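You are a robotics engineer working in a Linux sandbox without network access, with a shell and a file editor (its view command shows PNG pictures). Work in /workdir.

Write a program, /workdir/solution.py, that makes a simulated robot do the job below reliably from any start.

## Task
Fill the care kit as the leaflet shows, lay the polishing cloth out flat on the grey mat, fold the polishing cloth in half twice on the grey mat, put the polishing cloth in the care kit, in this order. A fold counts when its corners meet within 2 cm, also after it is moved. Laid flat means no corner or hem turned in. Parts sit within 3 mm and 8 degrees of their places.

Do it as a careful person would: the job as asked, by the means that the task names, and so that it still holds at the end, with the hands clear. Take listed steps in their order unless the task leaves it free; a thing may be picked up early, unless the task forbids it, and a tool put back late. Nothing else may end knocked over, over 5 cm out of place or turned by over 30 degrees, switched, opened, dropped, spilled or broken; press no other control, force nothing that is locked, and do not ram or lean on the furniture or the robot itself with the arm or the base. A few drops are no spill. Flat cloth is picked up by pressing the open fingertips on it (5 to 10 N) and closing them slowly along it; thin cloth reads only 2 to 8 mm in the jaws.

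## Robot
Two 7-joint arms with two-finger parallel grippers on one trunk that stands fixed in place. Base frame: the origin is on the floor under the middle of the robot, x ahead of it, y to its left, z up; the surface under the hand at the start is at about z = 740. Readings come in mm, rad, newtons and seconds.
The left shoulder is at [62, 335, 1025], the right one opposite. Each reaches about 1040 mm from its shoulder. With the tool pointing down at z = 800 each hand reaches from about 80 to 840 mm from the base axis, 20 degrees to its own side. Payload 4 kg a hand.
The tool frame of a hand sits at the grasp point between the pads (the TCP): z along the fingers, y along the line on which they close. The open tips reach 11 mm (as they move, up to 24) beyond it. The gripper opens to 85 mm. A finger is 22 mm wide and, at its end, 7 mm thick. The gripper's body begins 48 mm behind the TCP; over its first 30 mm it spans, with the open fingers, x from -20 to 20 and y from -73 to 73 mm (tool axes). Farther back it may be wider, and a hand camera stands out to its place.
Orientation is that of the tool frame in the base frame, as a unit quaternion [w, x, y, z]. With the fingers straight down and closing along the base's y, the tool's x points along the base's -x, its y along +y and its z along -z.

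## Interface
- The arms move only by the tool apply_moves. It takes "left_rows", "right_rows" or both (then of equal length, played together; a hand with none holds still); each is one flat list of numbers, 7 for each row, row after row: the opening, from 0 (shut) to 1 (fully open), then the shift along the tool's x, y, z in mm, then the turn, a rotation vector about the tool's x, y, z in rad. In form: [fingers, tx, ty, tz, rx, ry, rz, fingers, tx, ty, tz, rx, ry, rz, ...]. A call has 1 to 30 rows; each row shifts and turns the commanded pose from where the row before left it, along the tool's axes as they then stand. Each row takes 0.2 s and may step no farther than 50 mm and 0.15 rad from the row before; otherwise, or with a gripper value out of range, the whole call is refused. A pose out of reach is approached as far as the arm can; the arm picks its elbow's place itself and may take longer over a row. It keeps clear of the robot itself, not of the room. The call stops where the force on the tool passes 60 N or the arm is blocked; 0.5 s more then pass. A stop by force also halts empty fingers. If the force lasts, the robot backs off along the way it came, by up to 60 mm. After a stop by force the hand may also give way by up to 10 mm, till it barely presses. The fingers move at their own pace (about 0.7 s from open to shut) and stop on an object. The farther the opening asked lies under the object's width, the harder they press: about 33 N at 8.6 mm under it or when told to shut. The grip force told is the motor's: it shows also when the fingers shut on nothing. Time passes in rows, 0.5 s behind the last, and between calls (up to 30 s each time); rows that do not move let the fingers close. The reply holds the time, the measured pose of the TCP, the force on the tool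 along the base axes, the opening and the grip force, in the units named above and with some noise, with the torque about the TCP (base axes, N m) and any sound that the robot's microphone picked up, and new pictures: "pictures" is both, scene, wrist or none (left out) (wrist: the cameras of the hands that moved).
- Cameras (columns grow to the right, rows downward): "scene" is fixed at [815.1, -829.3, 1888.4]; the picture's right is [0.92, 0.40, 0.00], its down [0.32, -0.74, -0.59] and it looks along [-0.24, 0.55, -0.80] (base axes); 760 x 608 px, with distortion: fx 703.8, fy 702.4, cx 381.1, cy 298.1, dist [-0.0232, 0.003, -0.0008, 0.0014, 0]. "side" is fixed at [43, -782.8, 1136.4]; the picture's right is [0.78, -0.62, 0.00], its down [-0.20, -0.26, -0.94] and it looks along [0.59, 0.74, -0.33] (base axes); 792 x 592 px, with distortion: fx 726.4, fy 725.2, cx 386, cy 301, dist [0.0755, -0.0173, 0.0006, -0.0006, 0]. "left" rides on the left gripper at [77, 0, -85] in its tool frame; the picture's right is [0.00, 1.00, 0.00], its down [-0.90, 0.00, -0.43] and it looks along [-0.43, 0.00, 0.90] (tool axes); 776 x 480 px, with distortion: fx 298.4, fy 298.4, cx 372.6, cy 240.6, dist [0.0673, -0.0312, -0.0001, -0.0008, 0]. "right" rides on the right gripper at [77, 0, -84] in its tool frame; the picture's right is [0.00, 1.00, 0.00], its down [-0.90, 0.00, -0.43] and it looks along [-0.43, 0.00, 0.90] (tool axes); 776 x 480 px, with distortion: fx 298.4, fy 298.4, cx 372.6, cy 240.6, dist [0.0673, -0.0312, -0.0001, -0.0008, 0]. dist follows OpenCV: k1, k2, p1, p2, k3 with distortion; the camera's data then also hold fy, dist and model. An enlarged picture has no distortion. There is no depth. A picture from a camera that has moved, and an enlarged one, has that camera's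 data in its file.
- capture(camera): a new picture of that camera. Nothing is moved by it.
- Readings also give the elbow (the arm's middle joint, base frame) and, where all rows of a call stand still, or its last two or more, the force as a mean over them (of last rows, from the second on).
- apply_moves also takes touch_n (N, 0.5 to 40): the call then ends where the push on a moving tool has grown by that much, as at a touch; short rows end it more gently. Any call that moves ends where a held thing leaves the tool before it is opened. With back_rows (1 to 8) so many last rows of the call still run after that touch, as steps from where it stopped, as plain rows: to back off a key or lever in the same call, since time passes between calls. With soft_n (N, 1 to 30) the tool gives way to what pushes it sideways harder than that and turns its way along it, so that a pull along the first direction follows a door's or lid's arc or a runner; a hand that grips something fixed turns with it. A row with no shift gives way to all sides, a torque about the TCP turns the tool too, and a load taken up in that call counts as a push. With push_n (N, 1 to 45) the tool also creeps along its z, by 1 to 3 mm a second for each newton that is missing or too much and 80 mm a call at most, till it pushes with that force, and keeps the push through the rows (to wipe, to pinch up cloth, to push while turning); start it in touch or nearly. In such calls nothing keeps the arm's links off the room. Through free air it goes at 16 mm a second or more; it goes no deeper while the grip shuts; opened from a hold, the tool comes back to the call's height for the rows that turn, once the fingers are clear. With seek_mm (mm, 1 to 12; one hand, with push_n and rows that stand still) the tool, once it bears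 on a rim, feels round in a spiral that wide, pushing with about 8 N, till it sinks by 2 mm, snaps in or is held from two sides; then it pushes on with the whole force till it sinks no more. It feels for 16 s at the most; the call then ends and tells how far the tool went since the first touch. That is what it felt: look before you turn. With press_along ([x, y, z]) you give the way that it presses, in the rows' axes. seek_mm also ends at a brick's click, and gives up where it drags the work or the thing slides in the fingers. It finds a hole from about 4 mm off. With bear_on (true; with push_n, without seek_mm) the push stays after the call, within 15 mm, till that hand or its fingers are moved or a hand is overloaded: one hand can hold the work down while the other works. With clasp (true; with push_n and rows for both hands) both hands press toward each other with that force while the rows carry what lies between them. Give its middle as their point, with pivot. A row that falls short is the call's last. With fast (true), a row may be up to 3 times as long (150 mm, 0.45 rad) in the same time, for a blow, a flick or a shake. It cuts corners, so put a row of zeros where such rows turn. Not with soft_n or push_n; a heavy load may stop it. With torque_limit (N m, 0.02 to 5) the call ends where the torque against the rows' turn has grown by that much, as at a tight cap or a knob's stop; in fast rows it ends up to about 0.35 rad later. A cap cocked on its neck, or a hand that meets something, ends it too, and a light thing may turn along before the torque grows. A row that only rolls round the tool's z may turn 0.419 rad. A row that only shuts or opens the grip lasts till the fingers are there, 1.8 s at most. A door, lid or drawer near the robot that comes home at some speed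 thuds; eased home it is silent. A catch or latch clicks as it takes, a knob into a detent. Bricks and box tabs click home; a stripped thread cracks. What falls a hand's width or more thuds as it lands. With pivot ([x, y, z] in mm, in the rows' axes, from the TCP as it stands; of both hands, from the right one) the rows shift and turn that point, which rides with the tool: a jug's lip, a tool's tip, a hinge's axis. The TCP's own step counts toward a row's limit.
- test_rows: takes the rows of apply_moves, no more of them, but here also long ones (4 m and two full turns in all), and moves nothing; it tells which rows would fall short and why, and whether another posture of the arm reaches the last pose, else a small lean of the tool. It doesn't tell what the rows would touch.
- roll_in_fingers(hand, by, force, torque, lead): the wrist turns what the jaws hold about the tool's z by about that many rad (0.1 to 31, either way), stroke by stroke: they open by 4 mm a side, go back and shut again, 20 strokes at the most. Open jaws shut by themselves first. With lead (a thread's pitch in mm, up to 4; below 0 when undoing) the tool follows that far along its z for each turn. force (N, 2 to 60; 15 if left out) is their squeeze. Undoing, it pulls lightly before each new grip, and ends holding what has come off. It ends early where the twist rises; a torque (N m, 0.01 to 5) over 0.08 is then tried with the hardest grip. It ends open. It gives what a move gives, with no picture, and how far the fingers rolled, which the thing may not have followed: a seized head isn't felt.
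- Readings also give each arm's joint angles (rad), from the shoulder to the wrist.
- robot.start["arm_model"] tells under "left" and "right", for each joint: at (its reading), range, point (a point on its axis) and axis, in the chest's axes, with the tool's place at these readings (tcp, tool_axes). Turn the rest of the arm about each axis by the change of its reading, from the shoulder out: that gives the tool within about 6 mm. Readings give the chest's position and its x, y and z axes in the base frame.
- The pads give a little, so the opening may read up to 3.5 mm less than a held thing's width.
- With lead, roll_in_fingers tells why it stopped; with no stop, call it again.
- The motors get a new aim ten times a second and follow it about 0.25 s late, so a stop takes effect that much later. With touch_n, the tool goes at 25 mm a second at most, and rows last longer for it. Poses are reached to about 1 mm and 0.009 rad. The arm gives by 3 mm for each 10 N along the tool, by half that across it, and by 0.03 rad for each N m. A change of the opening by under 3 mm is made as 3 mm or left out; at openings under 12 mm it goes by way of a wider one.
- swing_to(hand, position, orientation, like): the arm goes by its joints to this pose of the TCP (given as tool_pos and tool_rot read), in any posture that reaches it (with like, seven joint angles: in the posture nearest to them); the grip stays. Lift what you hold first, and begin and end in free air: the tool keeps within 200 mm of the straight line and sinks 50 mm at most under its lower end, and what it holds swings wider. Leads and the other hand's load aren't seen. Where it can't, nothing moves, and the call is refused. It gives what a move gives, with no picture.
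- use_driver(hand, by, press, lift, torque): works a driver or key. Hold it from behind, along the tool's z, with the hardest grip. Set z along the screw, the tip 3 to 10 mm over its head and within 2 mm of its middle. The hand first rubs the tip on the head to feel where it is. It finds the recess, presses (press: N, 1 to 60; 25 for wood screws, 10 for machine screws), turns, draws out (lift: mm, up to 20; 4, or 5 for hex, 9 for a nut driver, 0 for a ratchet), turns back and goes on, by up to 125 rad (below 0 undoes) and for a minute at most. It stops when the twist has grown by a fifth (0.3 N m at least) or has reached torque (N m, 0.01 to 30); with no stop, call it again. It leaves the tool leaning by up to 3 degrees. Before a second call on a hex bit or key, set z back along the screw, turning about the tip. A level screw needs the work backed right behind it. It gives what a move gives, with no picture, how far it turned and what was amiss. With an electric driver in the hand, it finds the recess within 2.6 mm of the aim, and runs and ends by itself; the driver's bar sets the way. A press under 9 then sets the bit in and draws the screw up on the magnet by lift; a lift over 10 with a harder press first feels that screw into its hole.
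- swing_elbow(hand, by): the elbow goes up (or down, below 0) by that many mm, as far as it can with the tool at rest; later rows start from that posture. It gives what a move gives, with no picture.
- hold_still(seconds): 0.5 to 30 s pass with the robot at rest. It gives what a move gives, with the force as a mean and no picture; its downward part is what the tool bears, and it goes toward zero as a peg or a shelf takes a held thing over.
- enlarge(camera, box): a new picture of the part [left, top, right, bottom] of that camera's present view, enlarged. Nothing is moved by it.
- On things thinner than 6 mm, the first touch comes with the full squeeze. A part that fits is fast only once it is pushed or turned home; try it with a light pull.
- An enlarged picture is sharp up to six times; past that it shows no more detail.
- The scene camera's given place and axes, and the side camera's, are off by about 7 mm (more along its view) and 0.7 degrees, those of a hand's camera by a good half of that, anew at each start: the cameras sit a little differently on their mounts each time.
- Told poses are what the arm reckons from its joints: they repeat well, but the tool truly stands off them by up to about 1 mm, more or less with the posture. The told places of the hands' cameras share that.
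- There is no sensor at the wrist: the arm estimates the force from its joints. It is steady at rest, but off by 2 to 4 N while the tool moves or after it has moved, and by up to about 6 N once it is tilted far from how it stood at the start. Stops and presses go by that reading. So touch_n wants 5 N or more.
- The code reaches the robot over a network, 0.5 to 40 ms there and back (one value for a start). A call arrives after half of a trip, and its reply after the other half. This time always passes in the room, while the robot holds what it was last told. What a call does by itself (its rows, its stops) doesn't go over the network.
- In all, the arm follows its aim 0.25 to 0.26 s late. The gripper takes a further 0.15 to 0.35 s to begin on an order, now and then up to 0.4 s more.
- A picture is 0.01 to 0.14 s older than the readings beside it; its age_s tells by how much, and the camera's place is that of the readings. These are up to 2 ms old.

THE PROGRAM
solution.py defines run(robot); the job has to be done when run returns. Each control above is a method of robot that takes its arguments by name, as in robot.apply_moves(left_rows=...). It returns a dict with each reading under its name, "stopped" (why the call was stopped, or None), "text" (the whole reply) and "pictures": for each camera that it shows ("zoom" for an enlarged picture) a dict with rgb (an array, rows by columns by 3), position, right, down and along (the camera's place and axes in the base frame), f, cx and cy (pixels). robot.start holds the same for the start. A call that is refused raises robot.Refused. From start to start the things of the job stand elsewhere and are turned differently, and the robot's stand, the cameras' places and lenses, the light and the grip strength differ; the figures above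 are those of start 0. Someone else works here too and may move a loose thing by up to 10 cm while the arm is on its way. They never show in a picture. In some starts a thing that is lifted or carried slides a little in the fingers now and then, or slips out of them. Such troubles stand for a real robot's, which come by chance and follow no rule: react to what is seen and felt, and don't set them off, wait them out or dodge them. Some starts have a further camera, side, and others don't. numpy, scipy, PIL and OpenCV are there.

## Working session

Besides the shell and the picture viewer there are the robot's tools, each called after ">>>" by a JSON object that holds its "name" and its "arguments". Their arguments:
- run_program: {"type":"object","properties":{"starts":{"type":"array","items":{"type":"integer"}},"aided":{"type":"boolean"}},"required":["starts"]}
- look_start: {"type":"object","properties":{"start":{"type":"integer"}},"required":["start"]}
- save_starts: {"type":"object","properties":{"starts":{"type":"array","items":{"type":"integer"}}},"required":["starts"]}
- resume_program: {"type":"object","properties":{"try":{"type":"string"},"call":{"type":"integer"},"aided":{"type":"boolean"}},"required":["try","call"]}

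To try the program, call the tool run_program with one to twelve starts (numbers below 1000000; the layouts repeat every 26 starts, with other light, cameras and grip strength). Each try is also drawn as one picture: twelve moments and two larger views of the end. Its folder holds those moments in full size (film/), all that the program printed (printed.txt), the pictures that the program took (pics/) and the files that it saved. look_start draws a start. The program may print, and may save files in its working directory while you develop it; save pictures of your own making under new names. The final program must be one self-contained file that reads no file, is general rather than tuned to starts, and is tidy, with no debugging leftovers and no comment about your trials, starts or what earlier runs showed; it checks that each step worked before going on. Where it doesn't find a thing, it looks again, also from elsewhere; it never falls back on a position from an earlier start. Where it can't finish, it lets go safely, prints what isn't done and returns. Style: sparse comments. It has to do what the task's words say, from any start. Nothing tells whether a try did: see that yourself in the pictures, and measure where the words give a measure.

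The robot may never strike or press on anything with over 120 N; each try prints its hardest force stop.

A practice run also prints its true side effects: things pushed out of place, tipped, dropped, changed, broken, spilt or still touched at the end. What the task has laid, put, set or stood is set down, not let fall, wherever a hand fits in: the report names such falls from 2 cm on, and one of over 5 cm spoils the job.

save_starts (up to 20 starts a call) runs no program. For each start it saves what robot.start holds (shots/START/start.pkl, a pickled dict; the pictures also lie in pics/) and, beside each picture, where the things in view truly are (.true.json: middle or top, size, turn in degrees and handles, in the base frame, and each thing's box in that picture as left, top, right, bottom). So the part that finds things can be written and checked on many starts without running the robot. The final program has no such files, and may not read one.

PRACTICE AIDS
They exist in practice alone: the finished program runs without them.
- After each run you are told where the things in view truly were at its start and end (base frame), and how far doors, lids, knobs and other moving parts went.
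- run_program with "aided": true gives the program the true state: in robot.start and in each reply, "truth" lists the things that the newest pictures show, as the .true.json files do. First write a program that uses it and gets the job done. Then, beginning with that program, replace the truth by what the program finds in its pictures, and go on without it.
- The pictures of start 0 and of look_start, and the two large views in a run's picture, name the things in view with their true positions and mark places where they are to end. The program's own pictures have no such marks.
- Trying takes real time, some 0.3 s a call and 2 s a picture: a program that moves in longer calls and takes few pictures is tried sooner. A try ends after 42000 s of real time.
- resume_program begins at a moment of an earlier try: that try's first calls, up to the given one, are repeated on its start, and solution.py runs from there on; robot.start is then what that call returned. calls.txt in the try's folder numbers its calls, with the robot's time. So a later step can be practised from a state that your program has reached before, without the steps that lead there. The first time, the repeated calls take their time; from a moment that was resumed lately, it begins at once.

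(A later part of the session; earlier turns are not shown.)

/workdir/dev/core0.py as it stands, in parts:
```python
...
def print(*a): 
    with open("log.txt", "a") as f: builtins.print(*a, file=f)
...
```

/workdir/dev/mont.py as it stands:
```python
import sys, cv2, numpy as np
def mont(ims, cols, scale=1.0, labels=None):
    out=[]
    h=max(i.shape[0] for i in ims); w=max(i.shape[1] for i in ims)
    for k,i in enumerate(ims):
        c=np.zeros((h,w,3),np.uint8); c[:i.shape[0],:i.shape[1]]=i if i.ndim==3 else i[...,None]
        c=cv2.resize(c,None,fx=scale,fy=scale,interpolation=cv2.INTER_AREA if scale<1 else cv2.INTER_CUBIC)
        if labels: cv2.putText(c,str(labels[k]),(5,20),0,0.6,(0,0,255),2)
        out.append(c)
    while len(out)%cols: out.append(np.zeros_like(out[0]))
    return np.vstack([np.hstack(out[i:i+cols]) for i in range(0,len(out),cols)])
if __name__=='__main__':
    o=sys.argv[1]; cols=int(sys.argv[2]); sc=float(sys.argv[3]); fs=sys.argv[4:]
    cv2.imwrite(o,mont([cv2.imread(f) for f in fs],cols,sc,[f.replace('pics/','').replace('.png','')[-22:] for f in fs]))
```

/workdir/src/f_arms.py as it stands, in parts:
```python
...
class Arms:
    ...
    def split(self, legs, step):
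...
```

View /workdir/view/a.png

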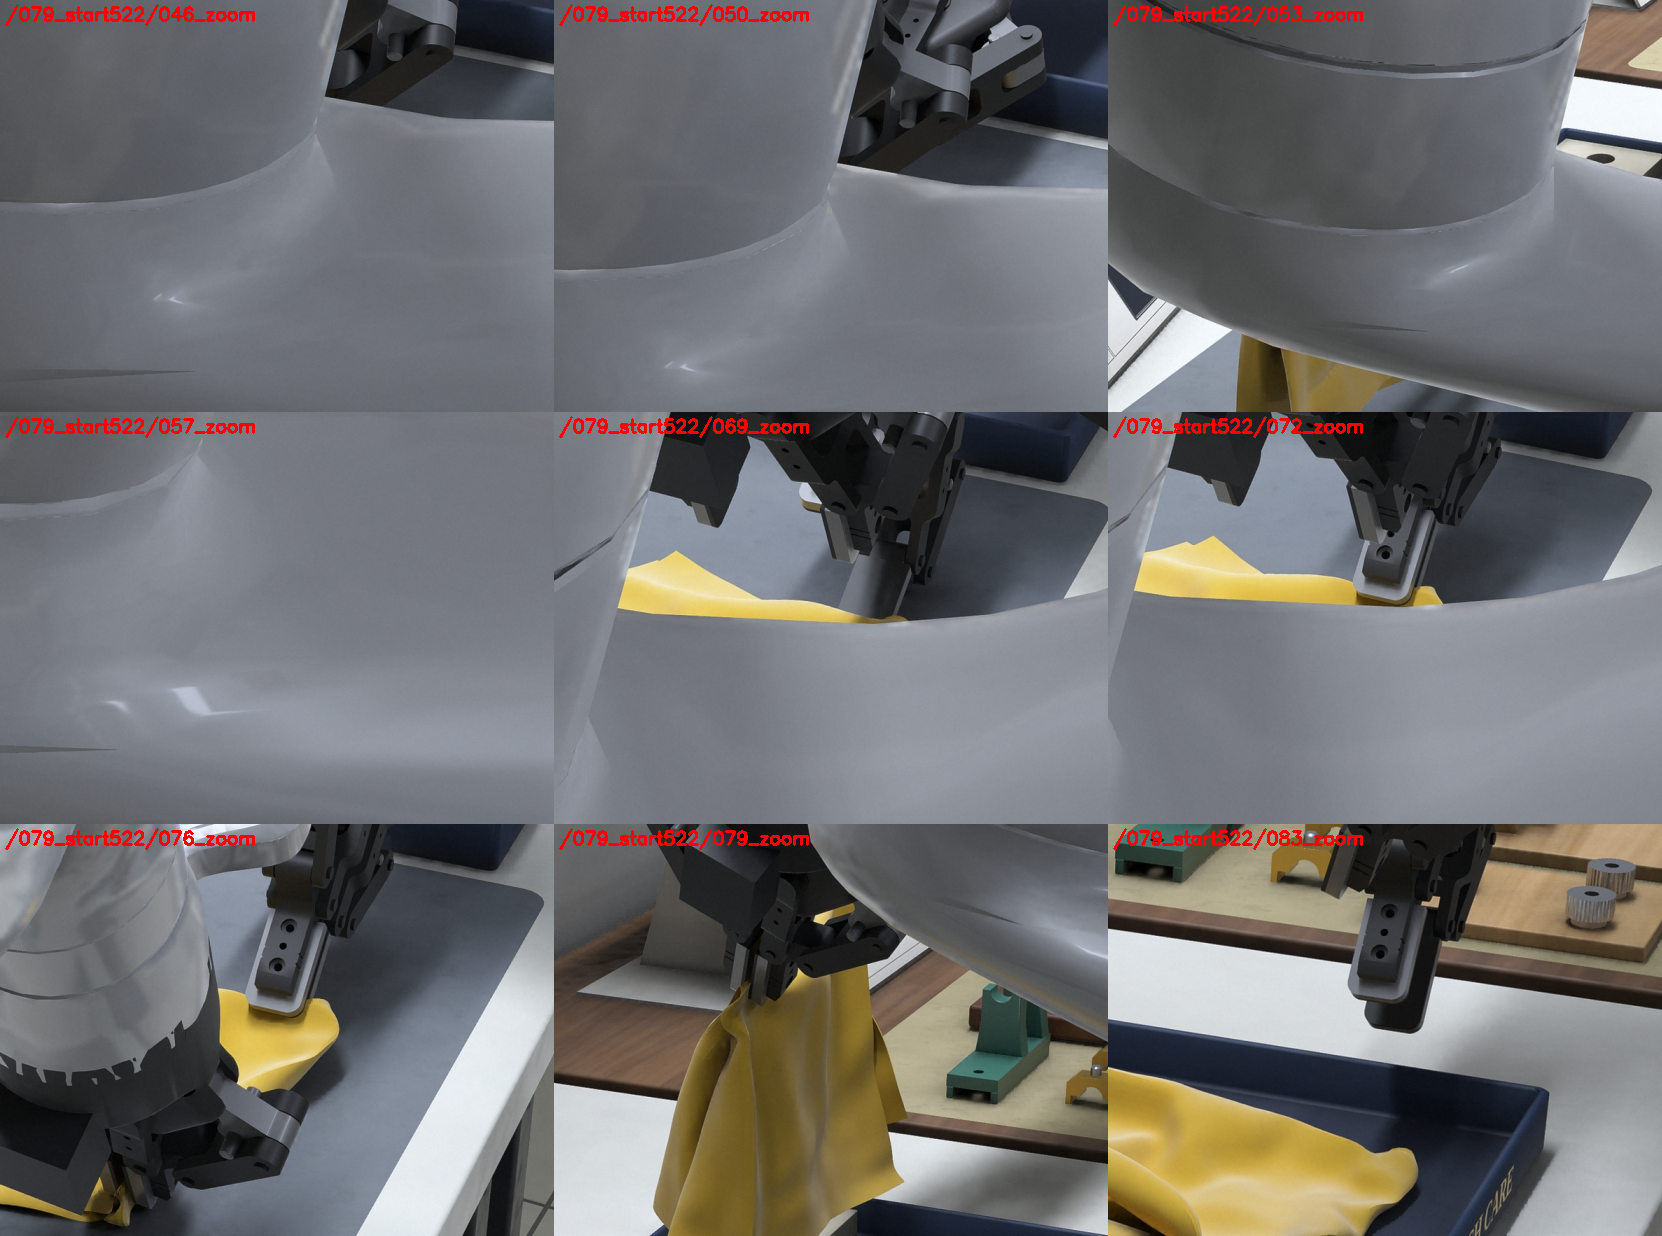

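```bash
cd /workdir; cat > dev/after.py <<'E'
import sys, glob, os
# prints right pics that directly follow a zoom
k = sys.argv[1]; out = []
for d in sys.argv[2:]:
    fs = sorted(glob.glob(f'runs/{d}/pics/*.png')); names = [os.path.basename(f) for f in fs]
    hits = [f for i, f in enumerate(fs) if f.endswith('right.png') and i and fs[i-1].endswith('zoom.png') and int(names[i][:3]) == int(names[i-1][:3]) + 1]
    for j in k.split(','):
        if int(j) < len(hits): out.append(hits[int(j)])
print(' '.join(out))
E
python dev/mont.py view/a.png 3 0.8 $(python dev/after.py 0 079_start52{0,1,2,4,6,7,8,9} 079_start53{4,5} 079_start543)
```

```text
(no output)
```

View /workdir/view/a.png

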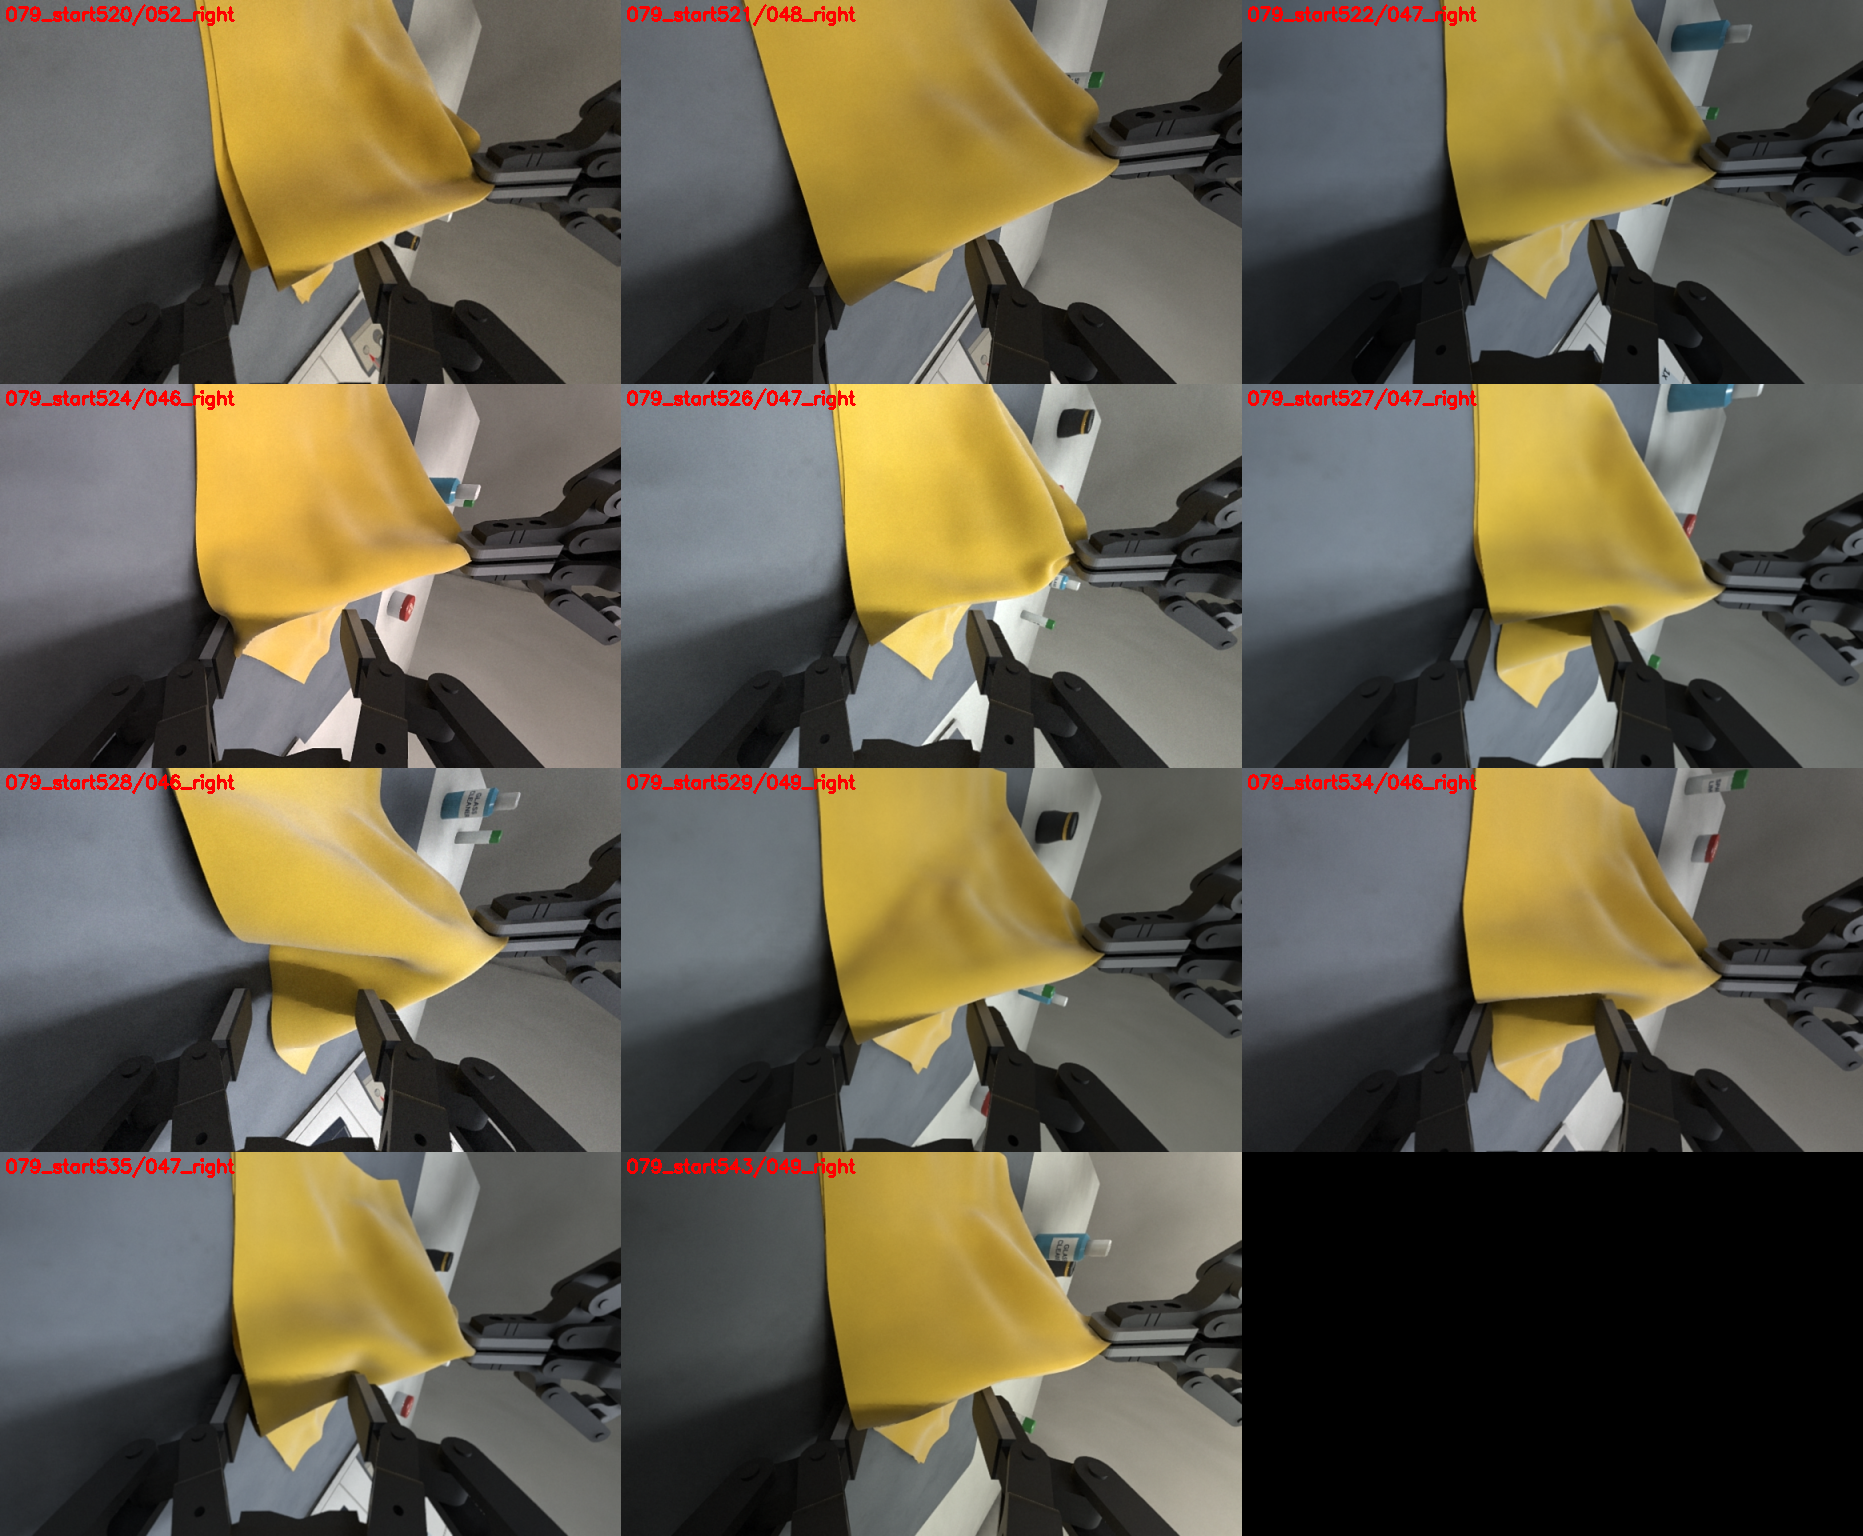

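```bash
cd /workdir; ls; ls runs | cut -c1-3 | uniq -c | tr '\n' ';'; echo; cat dev/st.py; ls dev; sed -n '/def plough/,/def reached/p' src_v71/h_cloth.py
```

```text
dev
pics
runs
shots
solution.py
src
src_v23
src_v25
src_v44
src_v49
src_v51
src_v62
src_v64
src_v71
start0
view
      1 003;      1 004;      1 005;      3 006;     12 007;      6 008;      6 009;      1 010;      6 011;      1 012;      1 013;      6 014;      8 015;      1 016;     12 017;     10 018;     12 019;     12 020;      1 021;      1 022;     12 023;     12 024;      1 025;      1 026;      1 027;      1 028;      1 029;      1 030;      1 031;      1 032;      1 033;      1 034;      1 035;      1 036;      1 037;      1 038;      1 039;      1 040;      1 041;      1 042;     12 043;      4 044;      8 045;      1 046;      1 047;      1 048;      1 049;     12 050;      1 051;     12 052;      1 053;      1 054;      1 055;      1 056;      1 057;      1 058;      1 059;      1 060;      1 061;      1 062;     12 063;     12 064;     12 065;      1 066;      1 067;      1 068;      1 069;      1 070;     12 071;     12 072;      1 073;      1 074;      1 075;      1 076;      1 077;      1 078;     12 079;
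import sys,re,glob,numpy as np
F=[];S=[]
def rel(C): C=np.array(C,float)[:,:2]; return C
def mx(C): return max(np.linalg.norm(a-b) for a in C for b in C)
for run in sys.argv[1:]:
  for d in sorted(glob.glob(f'/workdir/runs/{run}_start*')):
    try: L=open(d+'/log.txt').read().split('\n')
    except: continue
    st=None; out={}; pin={}
    for l in L:
        for k in ('fold_once','fold_twice','stow','flatten'):
            if l.endswith(' '+k): st=k
        m=re.search(r'see A=.*T (\[\[.*\]\]) open',l)
        if m and st in ('fold_once','fold_twice','stow') and st not in out: out[st]=rel(eval(m[1]))
        m=re.search(r'pinch \d+ l=([\d.]+)/(\d+) r=([\d.]+)/(\d+)',l)
        if m and st not in pin: pin[st]=f"{m[1]}/{m[2]} {m[3]}/{m[4]}"
    if 'fold_twice' not in out: continue
    C=out['fold_twice']; s=f"{d[-12:]} f2[{pin['fold_twice']:>14}] {mx(C):3.0f} "+''.join(f"({a:3.0f},{b:3.0f})" for a,b in (C-C[3])[:3])
    if 'stow' in out:
        D=out['stow']; s+=f" | st[{pin['stow']:>14}] {mx(D):3.0f} "+''.join(f"({a:3.0f},{b:3.0f})" for a,b in (D-D[3])[:3])
        if mx(C)<30 and mx(D)<45: S.append((D-D[3]-C+C[3])[:3].ravel())
    if mx(C)<40: F.append((C-C[3])[:3].ravel())
    print(s)
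np.set_printoptions(precision=1,suppress=True)
print('fold2 mean',np.mean(F,0),'sd',np.std(F,0)); 
if S: print('stow change mean',np.mean(S,0),'sd',np.std(S,0))
after.py
cases.py
core0.py
crop.py
cz.py
e1.py
e10.py
e11.py
e12.py
e2.py
e3.py
e4.py
e5.py
e6.py
e7.py
e8.py
e9.py
f1.py
fake.py
final.sh
folds.py
ik.py
last.sh
lg.sh
lr.sh
mk.sh
mkr.sh
mont.py
off.py
p1.py
p2.py
p3.py
p4.py
p5.py
p6.py
pv.py
rel.py
show.sh
spy.py
sq.py
st.py
t1.py
t10.py
t11.py
t12.py
t13.py
t14.py
t15.py
t16.py
t17.py
t18.py
t19.py
t2.py
t20.py
t21.py
t3.py
t4.py
t5.py
t6.py
t7.py
t8.py
t9.py
top.py
truth.py
tv.py
undef.py
v0.py
v1.py
v2.py
w0.py
w1.py
w2.py
w3.py
w4.py
w5.py
w6.py
wc.py
x1.py
x2.py
x3.py
x4.py
x5.py
x6.py
x7.py
x8.py
x9.py
y1.py
y2.py
z1.py
z2.py
z3.py
zz.sh
    def plough(self, pins, azimuth, widths, thickness, leans, press, pace, again=False):
        """Each hand's far finger pins the cloth while its near one slides along the mat and pushes the edge up against it."""
        most = max(widths.values())

        def grip(z, w):
            poses = {}
            for hand, pin in pins.items():
                own = min(w, widths[hand])
                tilt = math.degrees(math.asin(thickness / (max(own, 14) + 6)))
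                poses.update(abreast({hand: pin - heading(azimuth) * own / 2 + UP * z}, azimuth, tilt, own, leans))
            return poses

        beside = {hand: pose._replace(place=pose.place + heading(azimuth + 90) * SIDE[hand] * 30) for hand, pose in grip(110, most).items()}
        approach = [grip(2, w) for w in np.linspace(0, most, 8)] if again else [beside, grip(45, most)]
        if not self.pinch(grip, most, *approach, press=press, pace=pace):
            raise Slipped("an edge was missed")

    def unpinch(self, grip, width):
        """Opens the tips on the cloth, which smooths the pleat out again."""
        openings = [0, 0, *np.linspace(0, width, int(width / 10) + 1)[1:], width, width]
        self.arms.go(*(grip(-1.4, w) for w in openings), *(grip(z, width) for z in (4, 13, 31)))

    # Laying flat

    def corner_grip(self, hand, tip, way, inset=0.0, splay=0.0):
        """Pinch point, closing direction and tool axes next to a tip, or None where the hand can't work."""
        point = tip + way * (self.CORNER_TAIL + self.CORNER_PINCH / 2) - np.cross(UP, way) * SIDE[hand] * inset
        x, y = self.mat.local(point)
        azimuth = wrap(bearing(way) + (90 - splay) * SIDE[hand])
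        lean = least_lean(hand, point + UP * 60, azimuth, 20 if x > 110 else 10)
        axes = aim(azimuth, lean)
        if abs(azimuth) > 80 or lean > 50 or not (-215 < x < 180 and -165 < y < 340 and in_reach(hand, touching(point, axes))):
            return None
        return point, way, axes

    def edge_grips(self, cloth, tips):
        """Grips at both ends of the rim between two tips, turned so that the wrists stay apart."""
        for splay in range(0, 35, 5):
            grips = {hand: self.corner_grip(hand, tip.place, cloth.along(tip.index, -50 * SIDE[hand]), 11, splay) for hand, tip in tips.items()}
            if all(grips.values()) and norm(np.subtract(*(point - axes[:, 2] * WRIST for point, _, axes in grips.values()))) > 145:
                return grips
        return None

    def tail_grip(self, hand, cloth):
        tip = cloth.points[cloth.extreme(90 * SIDE[hand])]
        way = cloth.points[np.linalg.norm(cloth.points - tip, axis=1) < 70].mean(0) - tip
        grip = self.corner_grip(hand, tip, unit(unit(way) - vec(0, SIDE[hand] * 0.3, 0)))
        if grip is None:
            raise Blocked("the cloth's tail is out of reach")
        return grip

    def best_edge(self, cloth, facing):
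        """The two tips in reach that are most likely neighbouring corners, if possible facing that way."""
        best, tips = (4.5, None), cloth.tips()
        for right in tips:
            for left in tips:
                rim, way = len(cloth.between(right.index, left.index)), left.place - right.place
                passed = sum(tip.angle < 110 for tip in tips if 0 < (tip.index - right.index) % len(cloth.points) < rim - 1)
                doubt = (abs(rim - 290) / 25 + max(0, rim - norm(way) - 45) / 15 + abs(wrap(bearing(way) - 90 - facing)) / 40 + passed
                         + sum(max(0, abs(tip.angle - 90) - 8) for tip in (left, right)) / 20)
                if doubt < best[0] and rim < 345 and norm(way) > 190 and self.edge_grips(cloth, {"left": left, "right": right}):
                    best = doubt, {"left": left, "right": right}
        return best[1]

    def spread(self, grips, end, drag, span=CLOTH_SIZE, length=290, ahead=1):
        """Lifts the cloth by two corners, pulls them apart and draws it down, ahead or backward, to the end."""
        arms, width = self.arms, self.CORNER_PINCH
        if not grips:
            raise Blocked("a corner is out of reach")
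        half, taut = norm(grips["left"][0] - grips["right"][0]) / 2, span / 2 - self.CORNER_TAIL - width
        drift = np.clip((half - taut + 3) / width, 0, 0.5)

        def grip(z, w):
            return {hand: touching(point + way * drift * (width - w) + UP * z, axes, w) for hand, (point, way, axes) in grips.items()}

        def apart(back, z, half, w=0):
            centre = end.at(-back * ahead, 0, TABLE + z)
            points, least = either_side(centre, end.yaw, half), int(np.interp(self.mat.local(centre)[0], (-130, 100), (10, 20)))
            lean = max(least_lean(hand, level(point, TABLE + max(z, 30)) + vec(10, 0, 0), end.yaw, least) for hand, point in points.items())
            return {hand: touching(point, aim(end.yaw, lean), w) for hand, point in points.items()}

        if not self.pinch(grip, width, grip(100, width)):
            raise Slipped("a corner was missed")
        half, back, top = min(half, taut - 6), length + drag + 30, length + 30
        arms.go(self.lifted(40), apart(back - 130, top - 90, half - 4), apart(back, top, half), {**apart(back, top, half), "rows": 3}, holding=HANDS)
        self.note("hung")
        slack = arms.tension()
        while half < taut + 20 and arms.tension() - slack < 3:
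            half += 2.5
            arms.go(apart(back, top, half), {**apart(back, top, half), "rows": 2}, holding=HANDS)
        self.note(f"half {half - taut} {arms.tension() - slack:.1f}")
        half -= 1.5
        arms.go(apart(length - 70 + drag, length - 70, half), apart(60 + drag / 3, 60, half), apart(-6, 20, half),
                {**apart(2, 5, half - 7), "step": 6}, step=35, holding=HANDS)
        self.unpinch(lambda z, w: apart(2 - w / 10, z, half - 7 + w / 2, w), width + 16)

    def stroke(self, strokes):
        """Draws the shut fingertips over the cloth; strokes: hand -> (start, shift, depth)."""
        axes = {hand: aim(0, max(least_lean(hand, point + UP * 30, 0, 12) for point in (start, start + shift)))
                for hand, (start, shift, _) in strokes.items()}
        rows = 3 + int(max(norm(shift) for _, shift, _ in strokes.values()) / 10)

        def at(share, z=0):
            return {hand: touching(start + shift * share + UP * (z or -depth), axes[hand], 0) for hand, (start, shift, depth) in strokes.items()}

        self.arms.go(at(0, 70), at(0, 25), {**at(0), "step": 9}, at(0), {**at(1), "rows": rows}, at(1), {**at(1, 25), "step": 10})

    def tug(self, cloth, ahead):
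        """Pulls the far (1) or near (-1) corners outward, each by what its two sides lack."""
        left, right = cloth.ends(ahead)
        across, lack = unit(left - right), max(0, CLOTH_SIZE + 1 - norm(left - right))
        out = np.cross(across, UP) * ahead
        self.stroke({hand: (corner - out * 9 - across * SIDE[hand] * 11,
                            across * SIDE[hand] * lack / 2 + out * np.clip(CLOTH_SIZE - 2 - length, 2, 24), 1.8)
                     for hand, corner, length in zip(HANDS, (left, right), cloth.lengths[[0, 2]])})

    def brush(self, cloth, corner):
        """One hand pins the cloth while the other brushes a corner outward."""
        tip, out = cloth.corners[corner], heading(cloth.azimuth + 45 + 90 * corner)
        reach = min(35, (160 - self.mat.local(tip)[0]) / out[0]) if out[0] > 0 else 35
        self.stroke({HANDS[corner > 1]: (tip - out * 62, out * (62 + reach), -0.3), HANDS[corner < 2]: (tip - out * 280, np.zeros(3), 2.2)})

    def trail(self, hand, first, last):
        """Lets the cloth hang from one hand and draws it out across the mat, from one y to another."""
        arms, other, sense = self.arms, HANDS[hand == "left"], np.sign(last - first)

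        def at(y, z, w=0):
            point = self.mat.at(-70, y + sense * w / 2, CLOTH + z)
            azimuth = bearing(point - SHOULDER[hand]) * min(1, max(z, 0) / 250)
            return {hand: touching(point, aim(azimuth, least_lean(hand, level(point, CLOTH + max(z, 40)), azimuth, 10 + int(z / 16))), w)}

        high = max(arms.goal[hand].place[2], TABLE + 200)
        arms.go({other: Pose(level(arms.goal[other].place, high))}, self.aside(other))
        arms.go({hand: Pose(level(arms.goal[hand].place, high))}, at(first + 60 * sense, 380), at(first, 445), {**at(first, 445), "rows": 3},
                *(at(first + (last - first) * s, 445 - 425 * s) for s in (0.35, 0.7, 1)), {**at(last - 7 * sense, 5), "step": 6}, step=35, holding=[hand])
        self.unpinch(lambda z, w: at(last - 7 * sense, z, w), self.CORNER_PINCH + 8)

    def pick(self, hand, point, axes):
        def grip(z, w):
            return {hand: touching(point + UP * z, axes, w)}

        self.arms.go(self.aside(HANDS[hand == "left"]))
        if not self.pinch(grip, self.CORNER_PINCH, grip(120, self.CORNER_PINCH)):
            raise Slipped("the cloth was missed")

    def shake_out(self, cloth):
        """A trailed cloth ends in a corner, and trailed from that in the opposite one; hung between those two, it shows a third."""
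        x, y = self.kit.local(cloth.centre)
        if y < 115:
            self.pick("right", self.kit.at(np.clip(x, -215, -90), np.clip(y, -55, 55), KIT_FLOOR + 3), aim(self.kit.yaw, 10))
            self.trail("right", -300, 130)
            cloth = self.look()
        if np.ptp(cloth.points[:, 1]) < 345 or len(self.slants) > 1:
            x, y = self.mat.local(cloth.inside).T
            spots = cloth.inside[(abs(x + 20) < 150) & (y > -140)]
            if not len(spots):
                raise Trouble("the cloth is out of reach")
            point = max(self.chance.choice(spots, 8), key=lambda spot: norm(spot - cloth.centre))
            self.pick("left", point + UP, aim(0, least_lean("left", point + UP * 120, 0, 10)))
            self.trail("left", 330, -120)
            point, _, axes = self.tail_grip("left", self.look())
            self.pick("left", point, axes)
            self.trail("left", -170, 280)
            cloth = self.look()
        self.slants = [0, 0]
        diagonal = CLOTH_SIZE * 2 ** 0.5
        self.spread({hand: self.tail_grip(hand, cloth) for hand in HANDS}, Frame(*self.mat.at(-130, 55)[:2], self.mat.yaw), 10, diagonal, diagonal / 2, -1)

    def put_down(self):
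        """After a mishap: lays down whatever still hangs in a hand."""
        arms = self.arms
        held = [hand for hand in HANDS if arms.goal[hand].width < 1 and arms.holds(hand)]
        arms.go({hand: Pose(width=20) for hand in HANDS if hand not in held[:1]}, {hand: Pose() for hand in HANDS})
        if held:
            self.slants = [0]
            self.trail(held[0], *{"left": (-170, 280), "right": (-300, 130)}[held[0]])
        arms.go(self.lifted(60))

    def smooth(self, cloth):
        """Works ripples and turned corners out of a cloth that lies open."""
        brushed, tugs = [], 0
        while cloth.is_open() and self.on_mat(cloth):
            blunt = [k for k in range(4) if not cloth.is_sharp(k) and brushed.count(k) < 1 + (tugs > 0)]
            short = [k for k in range(4) if cloth.lengths[[k - 1, k]].min() < 282 and k not in brushed]
            if blunt or short and tugs > 2:
                brushed.append((blunt + short)[0])
                self.brush(cloth, brushed[-1])
            elif tugs < 4 and (cloth.lengths < (287, 292, 287, 290)).any():
                far = cloth.lengths[3] < 290 or cloth.lengths[1] >= 292 and self.mat.local(cloth.corners)[:, 0].min() < -172
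                self.tug(cloth, 1 if far else -1)
                tugs += 1
            else:
                break
            cloth = self.look()
        return cloth

    def flatten(self, cloth):
        """One round. The cloth is spread by an edge: square to the mat or, to bring the next edge within reach, aslant."""
        slants = self.slants
        tips = self.best_edge(cloth, -sum(slants[-1:]))
        if not tips or len(slants) > 6:
            self.shake_out(cloth)
            return self.look()
        if norm(tips["left"].place - tips["right"].place) < 270:
            self.stroke({hand: (tip.place + tip.inward * 13, -tip.inward * 26, 1.8) for hand, tip in tips.items()})
            cloth = self.look()
            tips = {hand: min(cloth.tips(), key=lambda new: norm(new.place - tip.place + tip.inward * 26)) for hand, tip in tips.items()}
        breadth = {hand: cloth.breadth(tip) for hand, tip in tips.items()}
        doubled = min(HANDS, key=breadth.get)
        aslant = slants[-1:] == [0] and (breadth[doubled] < 80 or slants[-2:] == [0, 0])
        slant = {"left": 40, "right": np.interp(self.mat.y, (20, 90), (-40, -30))}[doubled] if aslant else 0
        self.note(f"slant {slant} {breadth}")
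        end = self.mat.at(-60, 30) + heading(slant) * 135 if slant else self.mat.at(118, 0)
        self.spread(self.edge_grips(cloth, tips), Frame(*end[:2], self.mat.yaw + slant), 26 if slant else 70)
        slants.append(slant)
        return self.smooth(self.look())

    # Folding

    def lay(self, grip, length, lead, release=14):
        """Draws the hanging fold down; grip(distance from the end, height, share of the way) gives the poses."""
        self.arms.go(grip(length + lead, length + 6, 0), grip(length + lead * 0.55, length - 16, 0.1), grip(length - 4, length - 26, 0.2),
                     grip(length / 2 + 2, 0.43 * length, 0.55), grip(15, 10, 1), {**grip(0, 4, 1), "step": 10}, step=20, holding=HANDS)

        def opened(back, z):
            return {hand: pose._replace(width=release) for hand, pose in grip(back, z, 1).items()}

        self.arms.go({**opened(0, 8), "rows": 3}, {**opened(-34, 24), "step": 12}, opened(-20, 120))

    def lay_square(self, end, azimuth, half, length, lead, most_tilt, clearance):
        way = heading(azimuth)

        def tilts(centre):
            return [tilt for tilt in range(0, 56, 2) if all(
                in_reach(*item) for item in abreast(either_side(centre, azimuth, half), azimuth, tilt).items())] or [30]

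        first = min(tilts(end + way * (length + lead) + UP * (length + clearance)))
        last = min(most_tilt, max(tilts(end - way * 34 + UP * 20)))

        def grip(back, z, share):
            return abreast(either_side(end + way * back + UP * z, azimuth, half), azimuth, first + (last - first) * share)

        self.arms.go(grip(length + lead, length + clearance, 0), step=30, holding=HANDS)
        self.lay(grip, length, lead, 36)

    def fold_once(self, cloth, width=42):
        """Gives the outline of the strip."""
        arms, mat = self.arms, self.mat
        near, far = cloth.middle(1), cloth.middle(3)
        way = unit(far - near)
        points = {"left": far - way * 13, "right": near + way * 13}
        lean = least_lean("left", points["left"] + UP * 100, bearing(way), 10)
        leans = {"left": lean, "right": max(5, lean - 22)}

        def grip(z, w):
            return {hand: touching(points[hand] + UP * z, aim(bearing(way), leans[hand]), w) for hand in HANDS}

        beside = {hand: pose._replace(place=pose.place + vec(0, SIDE[hand] * 100, 0)) for hand, pose in grip(140, width).items()}
        if not self.pinch(grip, width, beside, grip(60, width)):
            raise Slipped("an edge was missed")
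        half, drag = min(137.5, norm(points["left"] - points["right"]) / 2 + 3), np.interp(mat.x, (565, 615), (-79, -70))
        end = vec(mat.x - np.interp(mat.x, (565, 615), (30, 43)), np.clip(70, mat.y - 5, mat.y + 120), CLOTH)
        tilts = {"left": (25, 42), "right": (0, 32)}

        def hang(back, z, share):
            return {hand: touching(point, turn(heading(drag - 90), np.interp(share, (0, 1), tilts[hand])) @ aim(drag + 90, leans[hand]))
                    for hand, point in either_side(end + heading(drag) * back + UP * z, drag, half).items()}

        arms.go(self.lifted(110), hang(182, 150, 0), step=35, holding=HANDS)
        self.lay(hang, 132, 50)
        return self.look({hand: arms.moved(hand, vec(0, SIDE[hand] * 80, 40)) for hand in HANDS}, azimuth=drag + 90)

    def fold_twice(self, strip):
        """Draws the strip within reach and lays its near end on the far one; gives the outline of the square."""
        arms, mat, deep = self.arms, self.mat, {"left": 34, "right": 46}
        point, along = strip.line(2)
        frame = Frame(*point[:2], bearing(along))
        x, y = frame.local(strip.points).T
        close = y[x < x.min() + 40]
        lanes = {"left": close.max() - 17, "right": close.min() + 14}
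        pins = {hand: frame.at(x[abs(y - lanes[hand]) < 8].min() + deep[hand], lanes[hand]) for hand in HANDS}
        bare = Chart(frame.at(x[y < close.min() + 40].min() + 15, close.min() + 20), (8, 12), 1.0, frame.yaw)
        for attempt in range(3):
            self.plough(pins, frame.yaw, {hand: deep[hand] + 12 for hand in HANDS}, 2.4 + attempt, UPRIGHT, 4, 4, attempt > 0)
            left_behind = cloth_mask(arms.look({"right": Pose()}, free=False).values(), bare).mean()
            self.note(f"bare {left_behind:.2f}")
            if left_behind < 0.4:
                break
        arms.go({hand: arms.moved(hand, UP * 50 + along * 15) for hand in HANDS}, step=15, holding=HANDS)

        end = Frame(min(675, mat.x + 60), np.clip(-10, mat.y - 105, mat.y + 105) - 75, 0)

        def at(x, z, share, width=0, ahead=0):
            """Both hands; with the whole share of the way gone, the held end is due at x."""
            points = {hand: end.at(x + ahead - (deep[hand] - 3 * (hand == "left")) * share, lanes[hand] - close.min(), CLOTH + z) for hand in HANDS}
            return abreast(points, end.yaw, 0, width, UPRIGHT)

        views = arms.look(at(-255, 75, -0.4), at(-205, 100, -0.2), at(-150, 112, 0), step=20, holding=HANDS, free=False)
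        chart = Chart(end.at(0, 75, CLOTH + 1), (110, 150), 1.0)
        points = chart.points[cloth_mask(views.values(), chart) > 0]
        if not len(points):
            raise Slipped("the strip's far end is not to be seen")
        tips = [points[np.argmax(points @ heading(SIDE[hand] * 45))] for hand in HANDS]
        end = Frame(*tips[1][:2], bearing(tips[0] - tips[1]) - 90)
        x, y = end.local(points).T
        end = Frame(*end.at(x[y < 30].max() - 23, y[x > -30].min() + 4.5)[:2], end.yaw)
        self.note(f"tail {np.round(end)}")
        arms.go(at(-68, 60, 0.6), at(-15, 20, 1), {**at(0, 7, 1), "step": 8}, step=20, holding=HANDS)

        # The near fingers then pin the fold while the far ones slide on, which irons out the end that was pushed up.
        def opened(x, z, width):
            return at(x, z, 1, width, width / 2)

        arms.go(*(opened(-w / 8, 7, w) for w in (0, 14, 28, 42, 56, 56, 56, 56)), {**opened(-7, 62, 56), "step": 20}, opened(-7, 62, 56))
        arms.go({**opened(-22, 62, 0), "rows": 3}, {**opened(-22, 62, 0), "rows": 3}, opened(-22, 20, 0), {**opened(-22, -0.5, 0), "step": 8})
        arms.go(*(opened(-22, -0.5, w) for w in (*range(0, 86, 5), 85, 85)))
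        self.note("ironed")
        return self.look({**opened(-22, 25, 85), "step": 10}, opened(-22, 90, 85), azimuth=end.yaw)

    def note(self, tag):
        pass

    def look_in_kit(self):
        arms = self.arms
        views = [arms.look({**self.aside("left"), "right": Pose(self.kit.at(-190, y, TABLE + 220), aim(self.kit.yaw, 25), 85)})["right"] for y in (70, -70)]
        self.kit = track_kit(views, self.kit, []) or self.kit
        return views

    def stow(self, square, half=56, pin=42):
        """Hangs the square from its folded edge, which holds all layers, and draws it down into the kit."""
        arms = self.arms
        self.look_in_kit()
        point, across = square.line(1)
        frame = Frame(*point[:2], bearing(across) + 90)
        x, y = frame.local(square.points).T
        centre = (y[x < pin].min() + y[x < pin].max()) / 2
        self.plough(either_side(frame.at(pin, centre), frame.yaw, half), frame.yaw, dict.fromkeys(HANDS, pin + 14), 0.8, LEANING, 6.5, 2.5)
        self.note("shut")
        length = CLOTH_SIZE / 2 - pin
        arms.go({hand: arms.moved(hand, heading(frame.yaw) * 40 + UP * (length + 42)) for hand in HANDS}, step=30, holding=HANDS)
        self.note("hang")
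        self.lay_square(self.kit.at(-192, 0, KIT_FLOOR + 1), self.kit.yaw, half, length, 30, 28, 45)
        arms.go(self.lifted(60))
        return Outline(self.look_in_kit(), self.kit.at(-150, 0, KIT_FLOOR + 2), self.kit.yaw)

    def reached(self, stage, cloth):
```

```bash
cd /workdir; python dev/st.py 063 064 065 071 072; python dev/st.py 050 052; cat shots/0/pics/*scene*.true.json 2>/dev/null | head -c 3000
```

```text
063_start442 f2[  7.9/17 5.0/6]  15 ( 10, 11)(  4, 10)(  3, -1) | st[   5.6/8 4.3/8]  27 (-18,-14)(-17,-11)(-14,-23)
063_start443 f2[  4.0/6 2.6/42]  15 (  6, -1)( -9, -1)(  0, -4) | st[ 2.6/36 6.9/17]  30 (-21,-18)(-26,-14)(-18,-22)
063_start445 f2[  1.9/37 4.8/9]   8 (  7, -3)(  5,  2)(  3, -5) | st[  4.3/5 7.9/19]  28 (-16,-20)(-12,-12)(-16,-23)
063_start446 f2[  7.3/24 4.1/5]  12 ( 12,  1)(  6,  2)(  2, -4) | st[ 3.5/11 5.9/17]  17 (  2,-15)( -5,-16)( -1,-16)
063_start449 f2[   3.2/4 6.4/7]  11 (  5,  6)(  1,  8)( -1, -3) | st[ 8.5/15 8.1/10]  10 ( -9, -4)( -4,  5)( -4, -5)
063_start454 f2[   6.0/6 4.4/4]  14 ( 14,  2)(  6,  2)(  6, -3) | st[  3.6/22 6.0/6]   9 (  2,  2)(  4,  7)(  5, -2)
063_start456 f2[  3.5/28 4.9/4]  12 ( -3, -3)(-10, -2)(  1, -6) | st[  3.5/28 4.9/8]  14 (-11, -5)(-12, -1)( -2,-11)
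063_start460 f2[  2.3/44 4.4/6]  12 ( -3,  0)( -8,  2)(  1, -6) | st[   5.2/6 5.2/6]  15 (-12, -6)(-11, -1)( -1,-12)
063_start467 f2[   3.9/5 4.8/7]  14 ( 11,  0)( -3, -1)(  2, -9) | st[ 3.1/31 5.9/14]  13 (  7,  2)( -2,  1)(  2,-10)
071_start497 f2[ 2.3/32 7.2/16]  12 (-10, -1)(-12, -1)( -1, -6) | st[ 3.6/10 3.6/31]  23 (-22, -7)(-17,  0)(-12,-16)
071_start498 f2[  1.9/17 7.6/6] 210 (-185, 65)(-11,-23)( -1,-37)
071_start499 f2[  2.0/28 4.9/4]  12 ( -2, -2)(  2,  3)( -1, -9) | st[ 7.9/15 3.6/29]  20 (-12,-11)( -1, -5)( -9,-18)
071_start500 f2[  1.6/39 3.1/8]  13 ( -7, -4)(-10, -2)(  1, -8) | st[ 6.8/31 6.5/40]  18 (-17, -6)(-13, -4)( -2,-11)
071_start501 f2[ 1.9/26 3.1/26]  20 ( 11,  1)( 16,  2)( -2, -7) | st[ 6.8/13 7.2/12]  30 (-19,-17)( -5,-13)(-19,-23)
071_start502 f2[  4.1/4 7.6/14] 201 (-173, 86)(-12,-35)(-32,-51)
071_start503 f2[ 2.0/40 2.9/41]  16 (  7, 11)( 11,  2)(  6, -5) | st[ 4.0/14 7.6/19]  22 ( -1,  7)(  4, -5)( -5,-15)
071_start504 f2[ 1.6/42 2.9/42]  33 (-20,-11)(-33, -5)( -3,-11) | st[  4.8/8 7.6/18]  53 (  0,-52)( -2,-32)( 26,-46)
071_start505 f2[ 1.5/26 7.3/12] 110 (-109,-14)(-14,-28)(-15,-41)
071_start506 f2[  8.5/12 4.8/4]  13 (-10, -8)( -1, -4)(  1, -9) | st[  7.5/10 5.1/6]  16 (-11,-12)( -2,-10)(  0,-12)
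071_start507 f2[ 3.2/24 3.2/24]  13 (  3,  8)( -3,  8)(  2, -4) | st[ 7.9/14 7.6/13]  15 ( -4, -2)( -3,  5)(  0,-10)
072_start508 f2[   3.6/3 4.0/4]  81 (  8, -6)(  0,-65)( 12,-80)
072_start509 f2[ 2.2/43 2.9/43]  12 (  6, -4)( -2, -2)( -2,-12)
072_start510 f2[  2.0/35 3.2/6]  13 (  8, -8)(  2, -7)( -5,-11)
072_start511 f2[  4.8/5 2.9/28]   7 ( -1, -2)( -5, -2)( -4, -6)
072_start512 f2[  2.0/42 4.4/7]  14 (  6, -2)( -8, -3)( -1, -8)
072_start513 f2[  2.8/30 3.2/3]  35 (  1,-30)(  8,-12)( -7,-34)
072_start514 f2[   2.3/6 4.7/8]   9 (  6,  2)( -1,  2)(  3, -6)
072_start515 f2[  3.9/3 3.6/21]  14 ( 11, -3)( 14,  0)(  7, -6)
fold2 mean [ 2.8 -1.7 -1.2  0.   0.5 -7.6] sd [ 8.2  7.9 10.   4.7  3.4  6.1]
stow change mean [-13.3  -9.   -7.3  -6.5  -7.4  -8.8] sd [8.5 7.4 7.3 7.5 6.8 6.7]
050_start364 f2[ 2.0/44 3.2/13]  34 (-15,-10)( 18, -3)( -4, -8) | st[ 3.6/16 4.0/16]  31 ( -7, -8)( 22,  4)( -5,-12)
050_start366 f2[   2.6/6 4.5/6]  12 (  5,  0)(  8,  5)(  1, -5) | st[ 3.8/12 3.5/38]  14 (  1, -2)(  9,  8)(  3, -5)
050_start371 f2[  3.9/5 3.2/33]  12 (  0,-12)( -3, -8)( -3,-12) | st[  5.3/5 8.1/19]  22 (-13,-18)(-10, -7)(-10,-20)
050_start372 f2[ 1.8/31 3.5/12]  11 ( -6, -3)(  5,  0)(  2, -1) | st[ 3.5/38 6.6/22]  26 ( 16, -9)( 26, -4)(  2, -3)
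050_start379 f2[  1.7/35 3.3/5]  34 (-17,-18)( 16,-10)( -4,-14) | st[ 6.9/13 3.6/36]  45 ( 23,  4)( 23, 39)( 19, 12)
050_start383 f2[  2.2/27 4.4/4]  23 (-20, -8)(-15, -5)(  3, -4) | st[  5.5/4 7.0/13]  22 (-10,-10)( 10, -1)(  3,  0)
050_start386 f2[ 2.4/13 3.7/11]  17 (-14, -1)( -1,  6)(  3, -1) | st[ 7.1/19 3.7/32]  36 ( 22,  7)( 31, 18)( 11, -4)
052_start390 f2[  7.2/14 5.2/5]  17 ( 15,  3)(  6,  3)(  0, -5) | st[   5.2/4 6.0/8]  23 ( 22,  7)( 14,  9)(  4, -3)
052_start391 f2[  4.8/7 2.9/41]  25 ( 24,  6)( 13,  9)(  1,  0) | st[ 7.0/13 6.7/19]  19 ( 15,  6)(  8,  8)( -2, -2)
052_start392 f2[  2.0/26 4.1/3]  11 ( 10, -5)(  2, -2)(  3,-10) | st[ 7.1/13 4.4/26]  15 (  3,-10)( -2, -5)( -4,-14)
052_start393 f2[  3.9/12 3.9/9]  19 ( 17, -2)( 15,  4)( -2, -5) | st[ 3.1/12 3.1/40]  25 ( -2,-10)( -4, -6)(-19,-17)
052_start395 f2[  3.1/4 2.8/41]  21 ( 11, 13)(  6, 11)(  0, -5) | st[  5.3/8 4.8/11]  18 (  9,  9)(  7,  9)(  1, -7)
052_start397 f2[   3.6/6 3.6/6]  23 ( 18,  6)( 22,  6)(  1, -3) | st[ 7.2/19 6.1/16]  18 ( -1, -9)( 13,  3)(  2, -2)
052_start404 f2[ 2.0/42 2.4/42]  21 ( 14, -3)( 13, -1)( -4,-13) | st[ 6.8/19 3.3/42]  24 ( 11, -2)( 12, -1)( -8,-15)
052_start409 f2[   4.0/3 5.0/5]  14 ( 11,  1)(  4,  4)(  0, -8) | st[  3.3/28 5.0/5]  28 (-13,-22)(-20,-18)(-19,-21)
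fold2 mean [ 3.5 -2.2  7.3  1.3 -0.2 -6.3] sd [14.   7.6  9.1  5.9  2.5  4.3]
stow change mean [-1.9 -4.5  1.5 -1.5 -3.2 -3.2] sd [16.4  7.7 15.8  7.9  7.5  4.9]
{"time_s": 0.0, "things": [{"name": "link tube", "centre": [605.0, 358.0, 769.0], "size": [18.0, 18.0, 58.0], "yaw": -48.0, "tilt": 0, "foot_top_z": [740.0, 798.0], "box": [503, 162, 515, 185]}, {"name": "cleaner bottle", "centre": [671.0, 206.0, 776.0], "size": [28.0, 28.0, 72.0], "yaw": 177.0, "tilt": 0, "foot_top_z": [740.0, 812.0], "box": [508, 212, 525, 242]}, {"name": "polish tin", "centre": [589.0, 259.0, 754.0], "size": [44.0, 44.0, 29.0], "yaw": 154.0, "tilt": 0, "foot_top_z": [740.0, 769.0], "box": [477, 193, 498, 217]}, {"name": "black loupe", "centre": [766.0, 289.0, 757.0], "size": [32.0, 32.0, 34.0], "yaw": -10.0, "tilt": 0, "foot_top_z": [740.0, 774.0], "box": [561, 208, 577, 229]}, {"name": "polishing cloth", "centre": [627.0, -71.0, 748.0], "corners": [[772.0, -53.0, 746.0], [728.0, 84.0, 742.0], [457.0, -130.0, 749.0], [501.0, -171.0, 744.0]], "top_z": 772.0, "own_corners": [[506.0, -50.0, 741.0], [457.0, -130.0, 749.0], [724.0, -157.0, 741.0], [728.0, 84.0, 742.0]], "lies_open": 0.44, "box": [361, 286, 532, 380]}, {"name": "grey mat", "top": [615.0, -60.0, 740.0], "size": [400.0, 400.0], "yaw": -90.0}, {"name": "care kit", "top": [557.0, -382.0, 745.0], "size": [216.0, 220.0], "yaw": -90.0}, {"name": "care kit", "centre": [595.0, -382.0, 753.0], "size": [228.0, 308.0, 26.0], "yaw": -90.0, "tilt": 0, "foot_top_z": [740.0, 766.0], "box": [262, 370, 479, 554]}, {"name": "care kit leaflet", "centre": [884.0, -69.0, 873.0], "size": [420.0, 193.0, 265.0], "yaw": -89.0, "tilt": 0, "foot_top_z": [740.0, 1005.0], "box": [500, 206, 673, 490]}]}
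```

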